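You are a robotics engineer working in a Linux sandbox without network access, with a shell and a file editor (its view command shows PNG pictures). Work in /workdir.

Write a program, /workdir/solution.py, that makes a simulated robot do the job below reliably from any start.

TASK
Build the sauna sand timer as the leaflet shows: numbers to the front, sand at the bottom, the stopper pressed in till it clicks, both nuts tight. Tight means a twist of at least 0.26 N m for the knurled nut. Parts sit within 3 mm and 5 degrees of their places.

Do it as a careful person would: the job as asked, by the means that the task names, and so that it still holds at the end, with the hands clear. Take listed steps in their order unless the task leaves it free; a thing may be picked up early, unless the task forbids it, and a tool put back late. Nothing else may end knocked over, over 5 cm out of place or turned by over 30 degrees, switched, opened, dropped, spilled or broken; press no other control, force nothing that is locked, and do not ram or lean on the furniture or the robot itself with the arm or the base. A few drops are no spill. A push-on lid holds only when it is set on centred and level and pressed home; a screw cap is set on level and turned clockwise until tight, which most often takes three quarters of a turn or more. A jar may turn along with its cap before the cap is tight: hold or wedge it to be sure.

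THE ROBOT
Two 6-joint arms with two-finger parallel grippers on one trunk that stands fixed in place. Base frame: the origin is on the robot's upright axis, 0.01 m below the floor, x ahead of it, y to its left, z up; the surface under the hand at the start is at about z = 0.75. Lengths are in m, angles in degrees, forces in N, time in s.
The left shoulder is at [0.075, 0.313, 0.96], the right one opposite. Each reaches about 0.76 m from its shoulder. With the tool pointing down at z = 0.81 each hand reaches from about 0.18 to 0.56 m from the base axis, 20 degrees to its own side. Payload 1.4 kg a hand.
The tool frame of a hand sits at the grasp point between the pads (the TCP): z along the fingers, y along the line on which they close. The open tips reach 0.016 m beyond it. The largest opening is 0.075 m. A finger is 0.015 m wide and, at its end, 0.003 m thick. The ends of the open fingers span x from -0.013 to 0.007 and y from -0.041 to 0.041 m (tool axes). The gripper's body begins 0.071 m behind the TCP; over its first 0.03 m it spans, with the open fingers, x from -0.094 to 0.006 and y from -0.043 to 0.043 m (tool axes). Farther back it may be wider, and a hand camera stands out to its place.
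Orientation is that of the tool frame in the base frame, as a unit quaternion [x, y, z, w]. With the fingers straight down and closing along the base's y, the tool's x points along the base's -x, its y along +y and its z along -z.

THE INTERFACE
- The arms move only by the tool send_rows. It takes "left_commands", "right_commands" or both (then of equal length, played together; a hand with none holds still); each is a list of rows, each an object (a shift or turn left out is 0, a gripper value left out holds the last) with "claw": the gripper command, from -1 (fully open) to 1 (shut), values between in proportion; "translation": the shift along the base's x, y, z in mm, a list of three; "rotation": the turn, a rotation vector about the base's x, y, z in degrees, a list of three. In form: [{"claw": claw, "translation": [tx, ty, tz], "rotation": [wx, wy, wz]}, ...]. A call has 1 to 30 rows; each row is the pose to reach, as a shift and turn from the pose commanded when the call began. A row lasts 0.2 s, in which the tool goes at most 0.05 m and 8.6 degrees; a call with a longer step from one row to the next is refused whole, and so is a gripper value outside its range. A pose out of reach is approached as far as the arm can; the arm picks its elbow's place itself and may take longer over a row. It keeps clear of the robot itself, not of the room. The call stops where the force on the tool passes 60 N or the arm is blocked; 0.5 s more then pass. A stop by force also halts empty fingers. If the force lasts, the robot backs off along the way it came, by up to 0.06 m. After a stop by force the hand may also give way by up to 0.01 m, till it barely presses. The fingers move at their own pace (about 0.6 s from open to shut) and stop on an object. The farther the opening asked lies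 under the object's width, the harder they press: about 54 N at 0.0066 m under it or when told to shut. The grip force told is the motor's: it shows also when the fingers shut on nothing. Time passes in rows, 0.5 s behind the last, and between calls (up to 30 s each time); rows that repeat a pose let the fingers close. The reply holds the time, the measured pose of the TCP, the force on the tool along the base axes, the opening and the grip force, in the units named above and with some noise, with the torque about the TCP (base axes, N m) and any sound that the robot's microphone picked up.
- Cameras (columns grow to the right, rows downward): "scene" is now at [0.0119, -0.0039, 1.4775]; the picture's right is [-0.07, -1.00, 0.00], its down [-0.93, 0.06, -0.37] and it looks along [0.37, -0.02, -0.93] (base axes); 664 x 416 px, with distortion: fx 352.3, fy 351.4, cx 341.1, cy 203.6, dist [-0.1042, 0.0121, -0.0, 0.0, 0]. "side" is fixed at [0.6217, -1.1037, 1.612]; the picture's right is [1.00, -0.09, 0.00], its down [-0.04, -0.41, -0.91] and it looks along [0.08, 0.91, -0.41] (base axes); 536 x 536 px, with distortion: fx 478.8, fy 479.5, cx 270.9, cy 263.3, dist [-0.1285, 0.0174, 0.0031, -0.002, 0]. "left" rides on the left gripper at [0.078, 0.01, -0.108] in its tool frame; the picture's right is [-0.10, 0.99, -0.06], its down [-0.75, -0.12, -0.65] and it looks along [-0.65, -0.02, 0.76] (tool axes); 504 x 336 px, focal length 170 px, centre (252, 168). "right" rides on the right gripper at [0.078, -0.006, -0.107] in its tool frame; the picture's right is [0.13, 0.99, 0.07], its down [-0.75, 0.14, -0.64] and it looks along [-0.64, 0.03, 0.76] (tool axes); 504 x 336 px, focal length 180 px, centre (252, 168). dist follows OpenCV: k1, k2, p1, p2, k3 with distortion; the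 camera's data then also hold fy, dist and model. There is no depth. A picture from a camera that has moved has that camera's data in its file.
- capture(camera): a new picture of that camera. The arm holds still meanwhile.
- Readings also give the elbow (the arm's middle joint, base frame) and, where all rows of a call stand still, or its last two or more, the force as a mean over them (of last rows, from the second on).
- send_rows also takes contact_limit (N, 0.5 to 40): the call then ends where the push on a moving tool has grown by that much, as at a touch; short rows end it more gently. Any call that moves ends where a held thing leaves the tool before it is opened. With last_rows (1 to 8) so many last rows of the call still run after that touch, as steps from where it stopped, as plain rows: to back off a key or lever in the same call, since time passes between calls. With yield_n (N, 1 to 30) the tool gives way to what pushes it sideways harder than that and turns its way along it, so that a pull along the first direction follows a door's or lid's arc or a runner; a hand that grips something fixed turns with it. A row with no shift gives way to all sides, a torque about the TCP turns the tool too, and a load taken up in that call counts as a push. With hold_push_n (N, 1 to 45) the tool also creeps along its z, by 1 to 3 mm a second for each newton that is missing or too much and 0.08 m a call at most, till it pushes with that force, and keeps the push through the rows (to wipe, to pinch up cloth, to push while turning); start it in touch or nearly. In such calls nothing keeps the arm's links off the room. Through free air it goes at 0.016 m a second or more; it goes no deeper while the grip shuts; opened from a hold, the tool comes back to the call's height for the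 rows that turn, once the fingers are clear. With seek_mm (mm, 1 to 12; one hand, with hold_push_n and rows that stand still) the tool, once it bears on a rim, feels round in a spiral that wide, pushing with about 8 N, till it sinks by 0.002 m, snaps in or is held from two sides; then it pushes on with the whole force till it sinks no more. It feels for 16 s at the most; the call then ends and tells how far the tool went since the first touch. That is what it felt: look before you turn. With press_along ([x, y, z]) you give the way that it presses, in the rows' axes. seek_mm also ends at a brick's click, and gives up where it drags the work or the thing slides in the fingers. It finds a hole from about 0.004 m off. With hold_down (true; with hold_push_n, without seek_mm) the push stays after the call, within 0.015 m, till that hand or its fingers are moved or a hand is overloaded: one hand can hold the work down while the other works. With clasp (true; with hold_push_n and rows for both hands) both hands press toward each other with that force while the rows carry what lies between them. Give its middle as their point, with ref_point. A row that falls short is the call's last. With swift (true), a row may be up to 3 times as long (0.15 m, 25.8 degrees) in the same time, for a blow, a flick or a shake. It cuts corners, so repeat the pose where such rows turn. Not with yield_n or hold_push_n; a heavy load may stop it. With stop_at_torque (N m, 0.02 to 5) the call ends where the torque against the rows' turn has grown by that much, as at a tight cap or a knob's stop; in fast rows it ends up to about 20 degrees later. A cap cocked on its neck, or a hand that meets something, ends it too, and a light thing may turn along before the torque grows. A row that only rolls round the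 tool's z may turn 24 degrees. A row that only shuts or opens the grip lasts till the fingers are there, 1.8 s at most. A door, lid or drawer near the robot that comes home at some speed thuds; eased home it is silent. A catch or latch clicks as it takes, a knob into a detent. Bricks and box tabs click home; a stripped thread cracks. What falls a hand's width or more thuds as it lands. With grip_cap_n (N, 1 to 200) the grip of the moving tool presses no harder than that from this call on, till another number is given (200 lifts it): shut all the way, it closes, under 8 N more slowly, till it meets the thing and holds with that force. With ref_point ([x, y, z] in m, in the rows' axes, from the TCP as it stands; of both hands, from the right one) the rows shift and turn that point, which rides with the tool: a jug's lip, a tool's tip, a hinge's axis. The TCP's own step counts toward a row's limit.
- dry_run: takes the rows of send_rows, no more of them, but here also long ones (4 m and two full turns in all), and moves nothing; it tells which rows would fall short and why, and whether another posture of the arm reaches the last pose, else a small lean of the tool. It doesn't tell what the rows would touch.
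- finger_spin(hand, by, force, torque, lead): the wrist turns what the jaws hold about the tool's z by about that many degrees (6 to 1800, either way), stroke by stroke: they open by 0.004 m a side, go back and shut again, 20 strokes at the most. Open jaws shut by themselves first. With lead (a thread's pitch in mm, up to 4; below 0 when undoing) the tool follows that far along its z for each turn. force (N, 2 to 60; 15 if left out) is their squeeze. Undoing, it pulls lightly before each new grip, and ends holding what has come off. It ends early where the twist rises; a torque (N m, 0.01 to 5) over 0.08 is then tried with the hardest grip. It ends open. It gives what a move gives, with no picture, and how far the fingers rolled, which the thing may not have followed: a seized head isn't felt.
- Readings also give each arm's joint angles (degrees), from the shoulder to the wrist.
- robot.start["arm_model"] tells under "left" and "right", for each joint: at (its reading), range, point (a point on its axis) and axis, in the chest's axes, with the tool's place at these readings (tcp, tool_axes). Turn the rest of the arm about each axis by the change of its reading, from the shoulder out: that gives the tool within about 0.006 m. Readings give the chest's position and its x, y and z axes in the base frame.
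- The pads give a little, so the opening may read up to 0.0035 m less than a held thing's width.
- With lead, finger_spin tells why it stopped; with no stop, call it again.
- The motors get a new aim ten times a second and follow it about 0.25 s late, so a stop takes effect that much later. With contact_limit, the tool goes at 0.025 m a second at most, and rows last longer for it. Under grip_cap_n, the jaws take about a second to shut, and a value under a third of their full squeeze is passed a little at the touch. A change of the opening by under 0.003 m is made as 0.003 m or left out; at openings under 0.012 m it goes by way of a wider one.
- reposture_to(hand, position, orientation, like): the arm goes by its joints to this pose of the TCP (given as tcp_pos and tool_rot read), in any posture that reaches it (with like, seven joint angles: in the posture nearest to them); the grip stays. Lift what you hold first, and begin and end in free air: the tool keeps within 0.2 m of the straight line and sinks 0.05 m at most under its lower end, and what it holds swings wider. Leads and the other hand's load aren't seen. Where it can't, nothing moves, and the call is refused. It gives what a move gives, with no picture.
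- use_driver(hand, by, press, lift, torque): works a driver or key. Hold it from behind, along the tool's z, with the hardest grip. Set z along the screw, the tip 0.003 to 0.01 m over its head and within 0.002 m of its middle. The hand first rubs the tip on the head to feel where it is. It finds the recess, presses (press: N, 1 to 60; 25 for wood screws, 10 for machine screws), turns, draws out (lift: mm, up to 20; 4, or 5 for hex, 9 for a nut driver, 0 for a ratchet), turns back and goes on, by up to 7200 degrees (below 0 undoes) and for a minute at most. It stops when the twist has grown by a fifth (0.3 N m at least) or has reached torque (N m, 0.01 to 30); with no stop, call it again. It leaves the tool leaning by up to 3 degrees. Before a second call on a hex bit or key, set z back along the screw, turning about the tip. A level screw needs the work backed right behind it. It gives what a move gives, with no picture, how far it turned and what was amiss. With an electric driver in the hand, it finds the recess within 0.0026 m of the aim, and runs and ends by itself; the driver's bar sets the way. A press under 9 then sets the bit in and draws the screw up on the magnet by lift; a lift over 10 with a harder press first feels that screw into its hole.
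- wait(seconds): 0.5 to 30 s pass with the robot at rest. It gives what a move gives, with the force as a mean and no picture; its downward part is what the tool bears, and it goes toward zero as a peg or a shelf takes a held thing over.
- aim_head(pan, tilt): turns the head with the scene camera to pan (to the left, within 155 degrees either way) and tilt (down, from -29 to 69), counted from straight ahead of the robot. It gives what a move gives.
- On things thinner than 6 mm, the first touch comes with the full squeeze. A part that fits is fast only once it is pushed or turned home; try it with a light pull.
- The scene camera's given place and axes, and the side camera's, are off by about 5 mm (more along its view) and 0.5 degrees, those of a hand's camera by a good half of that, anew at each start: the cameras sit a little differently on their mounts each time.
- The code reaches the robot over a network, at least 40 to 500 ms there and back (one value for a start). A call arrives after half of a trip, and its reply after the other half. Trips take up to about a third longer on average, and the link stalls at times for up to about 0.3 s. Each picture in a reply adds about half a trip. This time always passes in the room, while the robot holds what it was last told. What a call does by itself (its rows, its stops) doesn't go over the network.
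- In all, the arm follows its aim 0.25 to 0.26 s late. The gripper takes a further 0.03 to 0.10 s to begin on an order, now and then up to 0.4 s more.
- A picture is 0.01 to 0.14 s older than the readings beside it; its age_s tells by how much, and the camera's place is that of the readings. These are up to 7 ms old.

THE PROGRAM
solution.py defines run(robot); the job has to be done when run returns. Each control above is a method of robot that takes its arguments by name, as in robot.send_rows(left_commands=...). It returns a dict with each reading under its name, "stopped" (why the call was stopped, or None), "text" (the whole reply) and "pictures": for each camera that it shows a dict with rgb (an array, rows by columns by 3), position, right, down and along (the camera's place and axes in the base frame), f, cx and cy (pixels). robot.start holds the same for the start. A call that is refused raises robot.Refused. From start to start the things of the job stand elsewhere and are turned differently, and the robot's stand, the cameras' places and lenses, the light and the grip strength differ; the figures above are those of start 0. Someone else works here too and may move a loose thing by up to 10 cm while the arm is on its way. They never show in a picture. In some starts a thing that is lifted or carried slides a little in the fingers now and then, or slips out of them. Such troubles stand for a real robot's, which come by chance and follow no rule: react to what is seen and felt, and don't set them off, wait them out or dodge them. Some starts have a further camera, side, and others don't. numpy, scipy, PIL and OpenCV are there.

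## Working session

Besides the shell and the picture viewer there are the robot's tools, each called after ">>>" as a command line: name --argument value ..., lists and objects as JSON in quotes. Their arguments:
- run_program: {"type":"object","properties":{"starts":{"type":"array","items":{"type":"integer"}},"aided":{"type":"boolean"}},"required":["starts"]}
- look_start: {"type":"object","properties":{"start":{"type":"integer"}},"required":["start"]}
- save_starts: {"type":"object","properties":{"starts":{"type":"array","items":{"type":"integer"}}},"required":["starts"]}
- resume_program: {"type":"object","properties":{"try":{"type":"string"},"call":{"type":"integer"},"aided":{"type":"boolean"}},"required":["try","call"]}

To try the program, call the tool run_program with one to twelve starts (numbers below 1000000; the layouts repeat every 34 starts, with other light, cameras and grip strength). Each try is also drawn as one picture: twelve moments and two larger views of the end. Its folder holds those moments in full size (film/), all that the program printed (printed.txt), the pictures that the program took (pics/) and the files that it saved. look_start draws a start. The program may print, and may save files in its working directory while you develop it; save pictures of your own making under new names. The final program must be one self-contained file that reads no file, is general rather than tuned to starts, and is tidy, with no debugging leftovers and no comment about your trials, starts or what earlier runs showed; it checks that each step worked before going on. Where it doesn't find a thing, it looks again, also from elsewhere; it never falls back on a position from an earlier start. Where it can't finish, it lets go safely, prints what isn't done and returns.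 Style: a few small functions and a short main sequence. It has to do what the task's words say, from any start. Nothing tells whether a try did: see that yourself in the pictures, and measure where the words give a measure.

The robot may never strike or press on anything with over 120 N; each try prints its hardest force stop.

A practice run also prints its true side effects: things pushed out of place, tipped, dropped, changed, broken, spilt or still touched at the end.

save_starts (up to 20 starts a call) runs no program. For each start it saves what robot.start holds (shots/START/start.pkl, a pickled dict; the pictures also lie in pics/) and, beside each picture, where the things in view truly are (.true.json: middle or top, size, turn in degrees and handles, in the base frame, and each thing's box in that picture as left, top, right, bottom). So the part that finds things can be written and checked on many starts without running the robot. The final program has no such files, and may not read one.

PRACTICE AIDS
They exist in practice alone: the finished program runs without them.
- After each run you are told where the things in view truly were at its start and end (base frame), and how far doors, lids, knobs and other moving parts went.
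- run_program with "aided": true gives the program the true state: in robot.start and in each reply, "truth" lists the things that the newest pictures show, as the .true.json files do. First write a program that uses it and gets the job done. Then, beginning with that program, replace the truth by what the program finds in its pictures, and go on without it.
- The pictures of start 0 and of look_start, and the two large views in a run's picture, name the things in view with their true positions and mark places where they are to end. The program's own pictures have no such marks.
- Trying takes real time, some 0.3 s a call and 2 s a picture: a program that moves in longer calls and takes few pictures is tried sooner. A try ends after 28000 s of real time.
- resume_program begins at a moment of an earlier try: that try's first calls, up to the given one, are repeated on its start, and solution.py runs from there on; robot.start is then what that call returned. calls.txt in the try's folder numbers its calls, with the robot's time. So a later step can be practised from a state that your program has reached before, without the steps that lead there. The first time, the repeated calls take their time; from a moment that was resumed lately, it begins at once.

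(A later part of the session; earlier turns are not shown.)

```bash
cd /workdir; ls; wc -l src/*.py dev/*.py; cat src/00_head.py src/10_arm.py src/20_shape.py src/30_kit.py
```

```text
dev
old
pics
runs
shots
solution.py
src
start0
summ.py
summ2.py
    87 src/00_head.py
    50 src/10_arm.py
   112 src/20_shape.py
    91 src/30_kit.py
    86 src/40_picture.py
   267 src/50_model.py
   142 src/55_find.py
    44 src/60_room.py
   143 src/65_rig.py
    52 src/70_survey.py
   149 src/75_plan.py
   105 src/80_steps.py
    14 dev/a5.py
     7 dev/a5b.py
    15 dev/build.py
    73 dev/cal.py
    38 dev/cal2.py
    54 dev/dbg.py
     7 dev/err.py
    32 dev/fing.py
    56 dev/fing2.py
    42 dev/geom.py
    17 dev/jerr.py
    46 dev/jerr2.py
    26 dev/kin.py
    15 dev/kp.py
    31 dev/lib.py
     6 dev/m1.py
    16 dev/mont.py
    32 dev/pnp.py
     8 dev/reach.py
    15 dev/rect.py
    61 dev/sfm.py
    13 dev/show.py
    11 dev/t_bar.py
    26 dev/t_board.py
    30 dev/t_find.py
    20 dev/t_plan.py
    36 dev/u.py
    33 dev/x1.py
    28 dev/x2.py
    58 dev/x3.py
    17 dev/x4.py
    21 dev/x5.py
    53 dev/xlib.py
    15 dev/zoom.py
  2300 total
"""Builds the sauna sand timer: scale, glass, spindles, crossbar, stopper, washers, nuts.

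The arms' readings are some degrees off, so the program keeps a model of the kit and of
these errors, and fits it to the edges in every picture. Each part is looked at before it
is taken, in the hand above its place, and again after it is let go.
"""
import copy
import itertools
from collections import namedtuple
from functools import cached_property

import cv2
import numpy as np
from scipy.spatial import ConvexHull
from scipy.spatial.transform import Rotation

MM = 1e-3
DEG = np.pi / 180
UP = np.array([0.0, 0.0, 1.0])
HANDS = ("left", "right")
SIDE = {"left": 1, "right": -1}
OTHER = {"left": "right", "right": "left"}


class Trouble(Exception):
    """A step did not work out."""


# ---------------------------------------------------------------- poses

def unit(v):
    return v / np.maximum(np.linalg.norm(v, axis=-1, keepdims=True), 1e-12)


def pose(at=(0, 0, 0), axes=None):
    T = np.eye(4)
    T[:3, 3] = at
    if axes is not None:
        T[:3, :3] = axes
    return T


def turn(axis, angle):
    """The pose that turns about the x (0), y (1) or z (2) axis."""
    T = np.eye(4)
    i, j = (axis + 1) % 3, (axis + 2) % 3
    T[i, i] = T[j, j] = np.cos(angle)
    T[j, i] = np.sin(angle)
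    T[i, j] = -T[j, i]
    return T


def inverse(T):
    return pose(-T[:3, :3].T @ T[:3, 3], T[:3, :3].T)


def carry(T, points):
    return np.asarray(points) @ T[:3, :3].T + T[:3, 3]


def lifted(T, height):
    return pose(UP * height) @ T


def from_step(step):
    return pose(step[:3], Rotation.from_rotvec(step[3:]).as_matrix())


def turn_between(A, B):
    """The rotation vector, in the outer frame, that takes A's axes to B's."""
    return Rotation.from_matrix(B[:3, :3] @ A[:3, :3].T).as_rotvec()


def between(A, B, share):
    axes = Rotation.from_rotvec(turn_between(A, B) * share).as_matrix() @ A[:3, :3]
    return pose(A[:3, 3] + share * (B[:3, 3] - A[:3, 3]), axes)


def heading(T):
    return np.arctan2(T[1, 0], T[0, 0])


def tool_pose(at, yaw, pitch):
    """A tool that points along the yaw and `pitch` below level, its fingers side by side."""
    return pose(at) @ turn(2, yaw) @ turn(1, np.pi / 2 + pitch)


# ---------------------------------------------------------------- the arms' geometry

JOINT_LOW = np.array([-148, -88, 2, -88, 2, -118]) * DEG
JOINT_HIGH = np.array([173, 118, 175, 88, 178, 118]) * DEG
SHOULDER_OUT, UPPER_ARM, FOREARM, ELBOW_RISE, WRIST = 0.02, 0.264, 0.245, 0.06, 0.074
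WRIST_TO_TCP = np.array([0.044, 0.0, 0.1663])
FULL_OPENING = 0.075


def arm_root(hand):
    return np.array([0.06, 0.3 * SIDE[hand], 0.96])


def arm_frames(hand, q):
    """The tool's pose, and each joint's point and axis."""
    s = SIDE[hand]
    links = ((arm_root(hand), 2, -s, 0), ((SHOULDER_OUT, 0, 0), 1, 1, 0),
             ((0, 0, UPPER_ARM), 1, 1, np.pi / 2), ((FOREARM, 0, ELBOW_RISE), 1, 1, 0),
             ((WRIST, 0, 0), 2, s, np.pi / 2), ((0, 0, 0), 0, -s, 0))
    T, points, axes = np.eye(4), [], []
    for angle, (offset, axis, sign, zero) in zip(q, links):
        T = T @ pose(offset) @ turn(axis, sign * (angle - zero))
        points.append(T[:3, 3])
        axes.append(sign * T[:3, axis])
    return T @ turn(1, np.pi / 2) @ pose(WRIST_TO_TCP), np.array(points), np.array(axes)


def corner_angle(a, b, opposite):
    return np.arccos(max(-1, min(1, (a * a + b * b - opposite * opposite) / (2 * a * b))))


def joint_angles(hand, T):
    """The joint angles for a tool pose, and how much of the arm's length is left over."""
    s, z = SIDE[hand], T[:3, 2]
    wrist = carry(T, -WRIST_TO_TCP) - arm_root(hand)
    swing = np.arctan2(wrist[1], wrist[0])
    ahead, beside = turn(2, swing)[:3, :2].T
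    pitch = np.arctan2(-z[2], z @ ahead)
    lean = np.arcsin(np.clip(z @ beside, -1, 1))
    out = wrist @ ahead - SHOULDER_OUT - WRIST * np.cos(pitch)
    rise = wrist[2] + WRIST * np.sin(pitch)
    a, b, d = UPPER_ARM, np.hypot(FOREARM, ELBOW_RISE), np.hypot(out, rise)
    shoulder = np.arctan2(out, rise) - corner_angle(a, d, b)
    elbow = np.pi - corner_angle(a, b, d) + np.arctan2(ELBOW_RISE, FOREARM)
    y = (turn(2, swing) @ turn(1, pitch) @ turn(2, lean))[:3, :3].T @ T[:3, 1]
    q = [-s * swing, shoulder, elbow, pitch - shoulder - elbow + np.pi / 2,
         np.pi / 2 + s * lean, -s * np.arctan2(y[2], y[1])]
    return np.array(q), a + b - d


# ---------------------------------------------------------------- shapes

class Shape:
    """A rigid thing as points on its edges and as convex solids. Sizes are given in mm."""

    def __init__(self, spacing=2.0):
        self.spacing = spacing
        self.points, self.runs, self.faces = np.zeros((0, 3)), np.zeros((0, 3)), np.zeros((0, 2, 3))
        self.sharp = np.zeros(0, bool)
        self.solids = []

    def edges(self, starts, ends, faces, sharp=True, spacing=None):
        starts, ends = np.asarray(starts, float), np.asarray(ends, float)
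        lengths = np.linalg.norm(ends - starts, axis=1)
        counts = np.maximum(1, np.round(lengths / (spacing or self.spacing))).astype(int)
        edge = np.repeat(np.arange(len(starts)), counts)
        runs = (ends - starts)[edge] / counts[edge, None]
        steps = np.concatenate([np.arange(n) + 0.5 for n in counts])
        self.points = np.vstack([self.points, (starts[edge] + runs * steps[:, None]) * MM])
        self.runs = np.vstack([self.runs, runs * MM])
        self.faces = np.vstack([self.faces, np.broadcast_to(faces, (len(starts), 2, 3))[edge]])
        self.sharp = np.append(self.sharp, np.full(len(edge), sharp))
        return self

    def solid(self, corners):
        hull = ConvexHull(np.asarray(corners) * MM)
        self.solids.append((hull.points[hull.vertices], np.unique(hull.equations.round(6), axis=0)))
        return self

    def hull(self, corners, sharp=True, spacing=None):
        hull = ConvexHull(corners)
        ends, faces = [], []
        for i, neighbours in enumerate(hull.neighbors):
            for corner, j in enumerate(neighbours):
                pair = hull.equations[[i, j], :3]
                if i < j and pair[0] @ pair[1] < 0.99999:
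                    ends.append(hull.points[np.delete(hull.simplices[i], corner)])
                    faces.append(pair)
        ends = np.array(ends)
        return self.edges(ends[:, 0], ends[:, 1], faces, sharp, spacing).solid(corners)

    def box(self, length, width, low, high, at=(0, 0), spacing=None):
        return self.hull(np.vstack([oblong(length, width, z, at) for z in (low, high)]), True, spacing)

    def outline(self, corners, spacing=None):
        """The rim of a hole or patch on a face that looks up."""
        return self.edges(corners, np.roll(corners, -1, 0), [UP, UP], True, spacing)

    def turned(self, profile, at=(0, 0), sides=32, opaque=True):
        """A body of revolution from (radius, height) pairs, foot first."""
        rings = [circle(r, z, at, sides) for r, z in profile]
        outward = unit(circle(1, 0, sides=sides) + np.roll(circle(1, 0, sides=sides), -1, 0))
        slopes = unit(np.diff([(0, profile[0][1]), *profile, (0, profile[-1][1])], axis=0))
        normals = [outward * dz - UP * dr for dr, dz in slopes]
        for i, ring in enumerate(rings):
            self.edges(ring, np.roll(ring, -1, 0), np.stack(normals[i:i + 2], 1),
                       slopes[i] @ slopes[i + 1] < 0.5)
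        for low, high, normal in zip(rings, rings[1:], normals[1:]):
            if high[0, 2] > low[0, 2]:
                self.edges(low, high, np.stack([np.roll(normal, 1, 0), normal], 1), False)
                if opaque:
                    self.solid(np.vstack([low[::2], high[::2]]))
        return self

    def gaps(self, points):
        """How far the points lie outside the solids at least."""
        return np.min([beyond(planes, points) for _, planes in self.solids], 0)

    @cached_property
    def corners(self):
        return np.vstack([corners for corners, _ in self.solids])

    @cached_property
    def bounds(self):
        """The planes of the box round the whole thing."""
        points = np.vstack([self.points, self.corners])
        return np.column_stack([np.vstack([np.eye(3), -np.eye(3)]), np.append(-points.max(0), points.min(0))])

    @cached_property
    def middle(self):
        return (self.points.min(0) + self.points.max(0)) / 2

    @cached_property
    def filling(self):
        """Points inside the solids."""
        step = 2.5 * self.spacing * MM
        lines = [np.linspace(low, high, int((high - low) / step) + 2)[1:-1]
                 for low, high in zip(self.corners.min(0), self.corners.max(0))]
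        grid = np.stack(np.meshgrid(*lines), -1).reshape(-1, 3)
        return grid[self.gaps(grid) < -1.5 * MM]

    @cached_property
    def cloud(self):
        """Points that stand for the whole thing where room is checked."""
        points = np.vstack([self.corners, self.points, self.filling])
        return points[np.unique((points / (2 * self.spacing * MM)).round(), axis=0, return_index=True)[1]]


def beyond(planes, points):
    return (planes[:, :3] @ points.T + planes[:, 3:]).max(0)


def circle(radius, z, at=(0, 0), sides=32):
    a = np.arange(sides) * 2 * np.pi / sides
    return np.column_stack([at[0] + radius * np.cos(a), at[1] + radius * np.sin(a), np.full(sides, z)])


def oblong(length, width, z, at=(0, 0)):
    return np.array([(at[0] + i * length / 2, at[1] + j * width / 2, z)
                     for i, j in ((-1, -1), (1, -1), (1, 1), (-1, 1))])


# ---------------------------------------------------------------- the kit and the hands
# Sizes in mm for a kit of size 1. Each thing's frame sits in the middle of its foot;
# on the board and the base, x runs to the robot's right and y away from it.

RODS = ((-56, -3), (56, -3))
SEAT, SLOT = (0, -3), (0, 20.2)
BASE_TOP, ROD_TOP = 20, 146.4
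JIG, GLASS_HOLDER, SCALE_HOLDER = (0, 33.5), (-190, 90.5), (-300, 90.5)
SPINDLE_PEGS, WASHER_PEGS, RAILS = ((-290, -50), (-190, -50)), ((240, 0), (310, 0)), ((210, 97), (280, 97))


def mirrored(half):
    """A whole profile from its lower half."""
    return half + [(r, 2 * half[-1][1] - z) for r, z in half[-2::-1]]


def board_shape():
    board = Shape(3).outline(oblong(711.4, 311.4, 0))
    for side in (1, -1):
        board.box(12, 46, 0, 8.7, (side * 81.7, JIG[1]))
        for row in (1, -1):
            board.box(40, 12, 0, 8.7, (side * 55, JIG[1] + row * 37.7))
    for spindle_peg, washer_peg, rail in zip(SPINDLE_PEGS, WASHER_PEGS, RAILS):
        board.turned([(3.6, 0), (3.6, 30)], spindle_peg, 16).turned([(7, 0), (7, 8)], washer_peg, 16)
        board.box(10, 60, 0, 8, rail)
    return board.box(50, 50, 0, 15.9, GLASS_HOLDER).box(70, 30, 0, 15.8, SCALE_HOLDER)


def base_shape():
    base = Shape(1.5).box(150, 62, 0, BASE_TOP)
    for rod in RODS:
        base.turned([(3.95, BASE_TOP), (3.95, ROD_TOP - 2.6), (3.1, ROD_TOP)], rod, 24)
    return base.outline(circle(13.55, BASE_TOP, SEAT)).outline(oblong(50.9, 6, BASE_TOP, SLOT))


def crossbar_shape():
    crossbar = Shape(1.5).box(150, 44, 0, 14).outline(circle(13.9, 14)).outline(circle(19.2, 14))
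    for x, _ in RODS:
        crossbar.outline(circle(4.6, 14, (x, 0)))
    return crossbar


def finger_shape(side):
    finger, mirror = Shape(), np.array([1, side, 1])
    for line in ([(7.3, 0, 14), (7.3, 1.7, 12.6), (7.1, 6.3, -12.2), (7.9, 12.5, -29.2), (7.8, 20.6, -48.2)],
                 [(10.3, 20, -54.2), (12.6, 18.8, -60.2)],
                 [(-4.6, 0, 15.8), (-18.6, 0, -0.2), (-31.6, 0, -21.2), (-39.9, 0, -34.2)]):
        finger.edges(line[:-1] * mirror, line[1:] * mirror, [(1, 0, 0), (1, 0, 0)])
    finger.solid([(7.3, 0, 14), (7.3, 2, 13), (-4.6, 0, 15.8), (-4.6, 2, 15.8), (-18.6, 0, 0),
                  (7.3, 0, -13), (7.3, 6.5, -13), (-27, 0, -13), (-27, 6.5, -13)] * mirror)
    return finger.solid([(7.3, 0, -11), (7.3, 6, -11), (-25, 0, -11), (-25, 6, -11), (8, 21, -50),
                         (11, 0, -71), (11, 20, -71), (-75, 0, -71), (-75, 24, -71)] * mirror)


def palm_shape():
    palm = Shape(4).box(102, 96, -101, -71, (-44, 0))
    return palm.hull(np.vstack([circle(34, z, (-44, 0), 8) for z in (-100, -200)]))


def camera_shape():
    return Shape(3).box(32, 46, -135, -100, (88, 0)).box(100, 30, -145, -115, (40, 0))


def leaflet_shape():
    """The room in which the leaflet may stand behind the board."""
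    return Shape(8).hull([(x, y, z) for x in (-300, 300) for y, z in ((195, 0), (265, 255), (300, 255), (300, 0))])


SPINDLE = Shape(1.5).turned(mirrored([(10.5, 0), (10.5, 11.8), (8.15, 16.2), (10.44, 21), (8.66, 27.3),
                                      (10.41, 40), (10.5, 50)])).outline(circle(4.4, 100))
WASHER = Shape(1.2).turned([(11.15, 0), (11.15, 4.3)]).outline(circle(4.4, 4.3))
NUT = Shape(1.2).turned([(13, 0), (13, 13), (11.4, 15.4), (5.5, 18)])
KIT = {
    "mat": Shape(3).outline(oblong(711.4, 311.4, 0)),
    "board": board_shape(),
    "base": base_shape(),
    "scale": Shape(1.5).box(50, 5, 0, 106),
    "glass": Shape(1.5).turned([(12.3, 1.5), (12.3, 36.3)])
                       .turned(mirrored([(13, 0), (13, 40.2), (6.7, 52), (2.9, 58)]), opaque=False),
    "spindle 1": SPINDLE, "spindle 2": SPINDLE,
    "crossbar": crossbar_shape(),
    "stopper": Shape(1.5).turned([(12.6, 0), (13.3, 7), (17, 7), (17, 19.8), (13.8, 23)]),
    "washer 1": WASHER, "washer 2": WASHER,
    "nut 1": NUT, "nut 2": NUT,
}
FINGER = {side: finger_shape(side) for side in (1, -1)}
FINGERS = {f"{hand} finger {side}": (hand, side) for hand in HANDS for side in (1, -1)}
PALM, CAMERA, LEAFLET = palm_shape(), camera_shape(), leaflet_shape()
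SHAPES = {**KIT, **{name: FINGER[side] for name, (_, side) in FINGERS.items()}, "left": PALM, "right": PALM}
```

```bash
cd /workdir; cat src/40_picture.py src/50_model.py
```

```text
# ---------------------------------------------------------------- pictures

def sample(image, uv):
    """The image's values at any array of pixel positions."""
    flat = uv.reshape(-1, 2).astype(np.float32)
    grid = np.resize(flat, (len(flat) // 1024 + 1, 1024, 2))
    values = cv2.remap(image, grid, None, cv2.INTER_LINEAR, borderMode=cv2.BORDER_REPLICATE)
    return values.reshape(-1, *image.shape[2:])[:len(flat)].reshape(uv.shape[:-1] + image.shape[2:])


class Picture:
    """One picture with its lens, and its edges."""

    def __init__(self, camera, shot):
        self.camera = camera
        self.rgb = shot["rgb"].astype(np.float32)
        self.size = np.array(self.rgb.shape[1::-1])
        axes = Rotation.from_matrix(np.column_stack([shot["right"], shot["down"], shot["along"]]))
        self.told_pose = pose(shot["position"], axes.as_matrix())
        self.focal = np.array([shot["f"], shot.get("fy", shot["f"])])
        self.centre = np.array([shot["cx"], shot["cy"]]) - 0.5
        self.distortion = shot.get("dist")
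        self.smooth = cv2.GaussianBlur(self.rgb, (0, 0), 0.6)
        self.grains = {0: self.edge_directions()}
        red, green, blue = np.log(self.smooth + 8).transpose(2, 0, 1)
        self.tint = np.dstack([red - green, blue - green, green])

    def edge_directions(self):
        """Per pixel, the doubled angle of the edge as a vector that is 1 long at a clear edge."""
        light = cv2.GaussianBlur(self.rgb.mean(2), (0, 0), 2)[..., None] + 40
        gx, gy = (cv2.Scharr(self.smooth, -1, *d) / 32 / light for d in ((1, 0), (0, 1)))
        xx, yy, xy = (gx * gx).sum(2), (gy * gy).sum(2), (gx * gy).sum(2)
        grain = np.dstack([xx - yy, 2 * xy]) / (xx + yy + 0.05 ** 2)[..., None]
        grain[[0, -1]] = grain[:, [0, -1]] = 0
        return grain

    def project(self, points):
        """Pixels of points that are given in the camera's frame."""
        flat = points[..., :2] / np.maximum(points[..., 2:], 1e-3)
        if self.distortion is not None:
            k1, k2, p1, p2, k3 = self.distortion
            x, y = flat[..., :1], flat[..., 1:]
            r = x * x + y * y
            flat = (flat * (1 + k1 * r + k2 * r ** 2 + k3 * r ** 3 + 2 * p1 * y + 2 * p2 * x)
                    + r * [p2, p1])
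        return flat * self.focal + self.centre

    def rays(self, uv):
        flat = (np.asarray(uv, float).reshape(-1, 2) - self.centre) / self.focal
        if self.distortion is not None:
            flat = cv2.undistortPoints(flat[:, None], np.eye(3), np.array(self.distortion, float))[:, 0]
        return np.column_stack([flat, np.ones(len(flat))])

    def shows(self, uv, margin=3):
        return ((uv > margin) & (uv < self.size - 1 - margin)).all(-1)

    def match(self, uv, normals, blur=0):
        """How well the picture's edges at these pixels run across the normals, from -1 to 1."""
        if blur not in self.grains:
            self.grains[blur] = cv2.GaussianBlur(self.grains[0], (0, 0), blur)
        found = sample(self.grains[blur], uv)
        x, y = normals[..., 0], normals[..., 1]
        return found[..., 0] * (x * x - y * y) + found[..., 1] * 2 * x * y

    def mat_edge(self, uv, normals, blur):
        """How much cooler the colour is on the mat's side of these pixels than on the table's."""
        warmth = cv2.GaussianBlur(self.tint[..., 0].clip(-0.15, 0.25), (0, 0), blur)
        return 3 * (sample(warmth, uv - normals * blur) - sample(warmth, uv + normals * blur))

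    def edges_across(self, uv, normals, reach, count=4):
        """The clearest edges along each normal: their offsets in pixels, and their strengths."""
        steps = np.arange(-reach - 1, reach + 1.1, 0.5)
        lines = uv[:, None] + steps[:, None] * normals[:, None]
        along = (normals[:, ::-1] * [1, -1])[:, None]
        colours = sum(sample(self.smooth, lines + shift * along) for shift in (-0.8, 0, 0.8)) / 3
        slope = np.linalg.norm(colours[:, 2:] - colours[:, :-2], axis=2)
        before, peak, after = slope[:, :-2], slope[:, 1:-1], slope[:, 2:]
        offsets = steps[2:-2] + 0.25 * (after - before) / np.maximum(2 * peak - before - after, 1e-6)
        contrast = peak / (colours[:, 2:-2].mean(2) + 40)
        strengths = (np.clip(self.match(lines[:, 2:-2], normals[:, None]), 0, 1) ** 2
                     * contrast / (contrast + 0.1) * ((peak > before) & (peak >= after)))
        best = np.argsort(-strengths, axis=1)[:, :count]
        return (np.clip(np.take_along_axis(offsets, best, 1), -2 * reach, 2 * reach),
                np.take_along_axis(strengths, best, 1))


# ---------------------------------------------------------------- the model of the scene

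JOINT_ZERO_DOUBT = np.array([0.4, 0.3, 0.4, 1.6, 1.6, 2.5]) * DEG
JOINT_PLAY = np.array([0.18, 0.1, 0.12, 0.18, 0.18, 0.18]) * DEG
PLAY_MEMORY = 1.5 * DEG
EDGE_NOISE = 0.6

Outline = namedtuple("Outline", "picture name points uv normals outward")


def doubt(across, up, tilt, yaw):
    """The standard deviations of a pose, from mm and degrees."""
    return np.array([across * MM, across * MM, up * MM, tilt * DEG, tilt * DEG, yaw * DEG])


def adjoint(T):
    """Takes a small shift and turn in a frame's own axes to the same motion in the outer frame."""
    A = np.zeros((6, 6))
    A[:3, :3] = A[3:, 3:] = T[:3, :3]
    A[:3, 3:] = np.cross(T[:3, 3], T[:3, :3].T).T
    return A


def blocked(eye, points, planes):
    """Which of the lines of sight from the eye to the points pass through a convex solid."""
    start = planes[:, :3] @ eye + planes[:, 3] + 0.5 * MM
    change = (points - eye) @ planes[:, :3].T
    crossing = -start / np.where(np.abs(change) < 1e-12, 1e-12, change)
    enter = np.where(change < 0, crossing, 0).max(1)
    leave = np.where(change < 0, 1, crossing).min(1)
    return np.maximum(enter, 0) < np.minimum(leave, 1)


class Model:
    """Where all things are, and how far the readings are off, with their joint covariance.

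    Every thing has a pose in the frame of its parent: the board, the base, or a hand.
    """

    def __init__(self):
        self.slots, self.values, self.parents = {}, {}, {}
        self.spread = np.zeros((0, 0))
        self.joints, self.opening, self.mat_tint = {}, {}, {}
        self.put("size", np.array([0.96]), [0.04])
        self.put("scene", np.eye(4), doubt(5, 5, 0.5, 0.5) * [1, 1, 1.5, 1, 1, 1])
        for hand in HANDS:
            self.put(hand + " root", pose(arm_root(hand)) @ turn(1, -0.9 * DEG), doubt(6, 3, 0.5, 0.2))
            self.put(hand + " zeros", np.zeros(6), JOINT_ZERO_DOUBT)
            self.put(hand, np.eye(4), doubt(1, 1, 0.3, 0.3), hand + " wrist")
            self.put(hand + " play", np.zeros(6), JOINT_PLAY)

    @property
    def size(self):
        return self.values["size"][0]

    def put(self, name, value, doubts, parent=None):
        """Sets an estimate afresh."""
        if name not in self.slots:
            self.slots[name] = slice(len(self.spread), len(self.spread) + len(doubts))
            self.spread = np.pad(self.spread, (0, len(doubts)))
        slot = self.slots[name]
        self.spread[slot] = self.spread[:, slot] = 0
        self.values[name], self.parents[name] = value, parent
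        self.loosen(name, doubts)

    def loosen(self, name, doubts):
        slot = self.slots[name]
        self.spread[slot, slot] += np.diag(np.square(doubts))

    def read(self, hand, told, opening):
        """Takes in a hand's readings. The farther its joints went, the less is known of their play."""
        joints = joint_angles(hand, told)[0]
        kept = np.exp(-np.abs(joints - self.joints.get(hand, joints)) / PLAY_MEMORY)
        slot = self.slots[hand + " play"]
        self.values[hand + " play"] = self.values[hand + " play"] * kept
        self.spread[slot] *= kept[:, None]
        self.spread[:, slot] *= kept
        self.loosen(hand + " play", JOINT_PLAY * np.sqrt(1 - kept ** 2))
        self.joints[hand], self.opening[hand] = joints, opening

    def joint_errors(self, hand):
        return self.values[hand + " zeros"] + self.values[hand + " play"]

    def root_error(self, hand):
        return self.values[hand + " root"] @ pose(-arm_root(hand))

    def joints_for(self, hand, T):
        """The joint readings at which the hand truly has this pose, and the arm's length left over."""
        joints, spare = joint_angles(hand, inverse(self.root_error(hand)) @ T @ inverse(self.values[hand]))
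        return joints - self.joint_errors(hand), spare

    def hand_at(self, hand, joints):
        """The hand's true pose at these joint readings."""
        T = arm_frames(hand, joints + self.joint_errors(hand))[0]
        return self.root_error(hand) @ T @ self.values[hand]

    def frame(self, name):
        """A thing's pose in the robot's frame, and how each estimate would move it."""
        motion = np.zeros((6, len(self.spread)))
        if name is None:
            return np.eye(4), motion
        if name.endswith(" wrist"):
            hand = name.split()[0]
            root, motion = self.root_error(hand), self.frame(hand + " root")[1]
            T, points, axes = arm_frames(hand, self.joints[hand] + self.joint_errors(hand))
            screws = adjoint(root) @ np.vstack([np.cross(points, axes).T, axes.T])
            motion[:, self.slots[hand + " zeros"]] = motion[:, self.slots[hand + " play"]] = screws
            return root @ T, motion
        if name == "mat":
            return self.frame("board")
        if name in FINGERS:
            hand, side = FINGERS[name]
            T, motion = self.frame(hand)
            return T @ pose((0, side * self.opening[hand] / 2, 0)), motion
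        T, motion = self.frame(self.parents[name])
        T = T @ self.values[name]
        motion[:, self.slots[name]] = adjoint(T)
        return T, motion

    def where(self, name, seen_from=None):
        return inverse(self.frame(seen_from)[0]) @ self.frame(name)[0]

    def hang(self, name, parent):
        """Lets a thing ride with another parent from where it is now."""
        (T, motion), (frame, frame_motion) = self.frame(name), self.frame(parent)
        change = np.eye(len(self.spread))
        change[self.slots[name]] = adjoint(inverse(T)) @ (motion - frame_motion)
        self.spread = change @ self.spread @ change.T
        self.values[name], self.parents[name] = inverse(frame) @ T, parent

    def camera_frame(self, picture):
        if picture.camera in HANDS:
            return self.frame(picture.camera + " lens")
        T = picture.told_pose @ self.values["scene"]
        motion = np.zeros((6, len(self.spread)))
        motion[:, self.slots["scene"]] = adjoint(T)
        return T, motion

    def scale_of(self, name):
        return self.size if name in KIT else 1.0

    def things(self):
        return [name for name in SHAPES if name in self.values or name in FINGERS]

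    def hidden(self, eye, points, ignore=()):
        """Which points cannot be seen from the eye."""
        hidden = np.zeros(len(points), bool)
        for name in set(self.things()) - set(ignore):
            T, scale = inverse(self.where(name)), self.scale_of(name)
            local_eye, local = carry(T, eye) / scale, carry(T, points) / scale
            near = np.flatnonzero(blocked(local_eye, local, SHAPES[name].bounds))
            for _, planes in SHAPES[name].solids if len(near) else ():
                hidden[near] |= blocked(local_eye, local[near], planes)
        return hidden

    def outline(self, picture, name, T, most=400):
        """The edges that a thing shows when it stands at T in the camera's frame."""
        shape, scale = SHAPES[name], self.scale_of(name)
        points = shape.points * scale
        facing = np.einsum("nij,nj->ni", shape.faces, inverse(T)[:3, 3] - points) > 0
        rim = facing[:, 0] != facing[:, 1]
        index = np.flatnonzero(rim | shape.sharp & facing[:, 0])
        seen = carry(T, points[index])
        uv = picture.project(seen)
        runs = (picture.project(carry(T, points[index] + shape.runs[index] * scale / 100)) - uv) * 100
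        lengths = np.linalg.norm(runs, axis=1) * (picture.shows(uv) & (seen[:, 2] > 0.02))
        spacing = max(2.0, lengths.sum() / most)
        chosen = np.diff(np.cumsum(lengths) // spacing, prepend=0) > 0
        index, uv, normals = index[chosen], uv[chosen], unit(runs[chosen])[:, ::-1] * [1, -1]
        past = picture.project(carry(T, points[index] + shape.faces[index].sum(1) * 0.1 * MM)) - uv
        outward = np.sign((past * normals).sum(1)) * rim[index]
        return Outline(picture, name, shape.points[index], uv, normals, outward)

    def outlines(self, pictures, names):
        """The visible edges of these things as they are thought to stand."""
        poses, visible = [self.where(name) for name in names], []
        for picture in pictures:
            camera = self.camera_frame(picture)[0]
            found = [self.outline(picture, name, inverse(camera) @ T) for name, T in zip(names, poses)]
            points = [carry(T, o.points * self.scale_of(o.name)) for o, T in zip(found, poses)]
            hidden = self.hidden(camera[:3, 3], np.vstack(points))
            hidden = np.split(hidden, np.cumsum([len(p) for p in points])[:-1])
            visible += [Outline(*o[:2], *(part[~h] for part in o[2:]))
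                        for o, h in zip(found, hidden) if (~h).sum() > 5]
        return visible

    def pixels(self, outline, directions):
        """Where an outline's points show now, and how each estimate moves them along the directions."""
        picture = outline.picture
        (camera, camera_motion), (T, motion) = self.camera_frame(picture), self.frame(outline.name)
        points = carry(T, outline.points * self.scale_of(outline.name))
        seen = carry(inverse(camera), points)
        uv = picture.project(seen)
        slopes = np.column_stack([((picture.project(seen + axis * 1e-6) - uv) * directions).sum(1) * 1e6
                                  for axis in camera[:3, :3]])
        rows = np.hstack([slopes, np.cross(points, slopes)]) @ (motion - camera_motion)
        if outline.name in KIT:
            rows[:, self.slots["size"]] = (slopes @ T[:3, :3] * outline.points).sum(1, keepdims=True)
        return uv, rows

    def shift(self, values, step):
        """Sets the estimates to these values, changed by the step."""
        self.values = {name: value + step[self.slots[name]] if value.ndim == 1
                       else value @ from_step(step[self.slots[name]]) for name, value in values.items()}

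    def evidence(self, outline, edges, blur):
        """The normal equations that pull an outline onto the picture's edges near it."""
        offsets, strengths = edges
        uv, rows = self.pixels(outline, outline.normals)
        misses = offsets - ((uv - outline.uv) * outline.normals).sum(1, keepdims=True)
        pulls = strengths * np.exp(-0.5 * (misses / blur) ** 2)
        miss = (pulls * misses).sum(1) / (pulls.sum(1) + 1e-9)
        weights = pulls.sum(1) / (pulls.sum(1) + 0.15) / max(blur / 2, EDGE_NOISE) ** 2
        # Blur and light shift and swell a whole outline a little, which says nothing of its place.
        loose = np.column_stack([outline.normals * 0.15, outline.outward * 0.3])
        both = np.column_stack([rows, miss])
        cross = (loose.T * weights) @ both
        sums = (both.T * weights) @ both - cross.T @ np.linalg.solve(
            np.eye(3) + (loose.T * weights) @ loose, cross)
        return sums[:-1, :-1], sums[:-1, -1]

    def fit(self, pictures, names, blurs=(2.0, 1.4, 1.0, 0.8, 0.7), step=None):
        """Brings the estimates in line with the edges that these things show in the pictures."""
        before, count = dict(self.values), len(self.spread)
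        step = np.zeros(count) if step is None else step
        self.shift(before, step)
        outlines = self.outlines(pictures, names)
        if not outlines:
            return
        edges = [o.picture.edges_across(o.uv, o.normals, 2.5 * blurs[0] + 1) for o in outlines]
        for blur in np.repeat(blurs, 2):
            parts = [self.evidence(o, e, blur) for o, e in zip(outlines, edges)]
            stiffness, pull = sum(p[0] for p in parts), sum(p[1] for p in parts)
            spread = np.linalg.solve(np.eye(count) + self.spread @ stiffness, self.spread)
            step = spread @ (pull + stiffness @ step)
            self.shift(before, step)
        self.spread = (spread + spread.T) / 2

    def search(self, pictures, names, judge=Picture.match, blurs=(2.5, 1.5, 1.0, 0.7)):
        """Tries many likely changes of the estimates, and gives the one that suits the pictures best."""
        outlines = self.outlines(pictures, names)
        if not outlines:
            return np.zeros(len(self.spread))
        every = sum(len(o.uv) for o in outlines) // 250 + 1
        uv, normals, slopes, sources = (np.concatenate(parts)[::every] for parts in zip(*(
            (o.uv, o.normals, np.stack([self.pixels(o, way[None])[1] for way in np.eye(2)], 1),
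             np.full(len(o.uv), pictures.index(o.picture))) for o in outlines)))
        sizes, ways = np.linalg.eigh(self.spread)
        root = ways * np.sqrt(sizes.clip(0))
        shifts, gains, mixes = np.linalg.svd(slopes.reshape(-1, len(root)) @ root, full_matrices=False)
        best, dice = np.zeros((1, 6)), np.random.default_rng(0)
        for scatter, blur, count in zip((1, 0.4, 0.15, 0.06), blurs, (2000, 600, 400, 300)):
            tries = best[dice.integers(len(best), size=count)] + dice.normal(size=(count, 6)) * scatter
            tries = np.vstack([best, tries])
            moved = uv + (tries @ (shifts * gains)[:, :6].T).reshape(len(tries), -1, 2)
            scores = sum(judge(pictures[i], moved[:, sources == i], normals[sources == i], blur).sum(1)
                         for i in set(sources)) / len(uv)
            best = tries[np.argsort(0.002 * (tries ** 2).sum(1) - scores)[:15]]
        return root @ mixes[:6].T @ best[0]

    def copy(self):
        return copy.deepcopy(self)

    def adopt(self, other):
        vars(self).update(vars(other))
```

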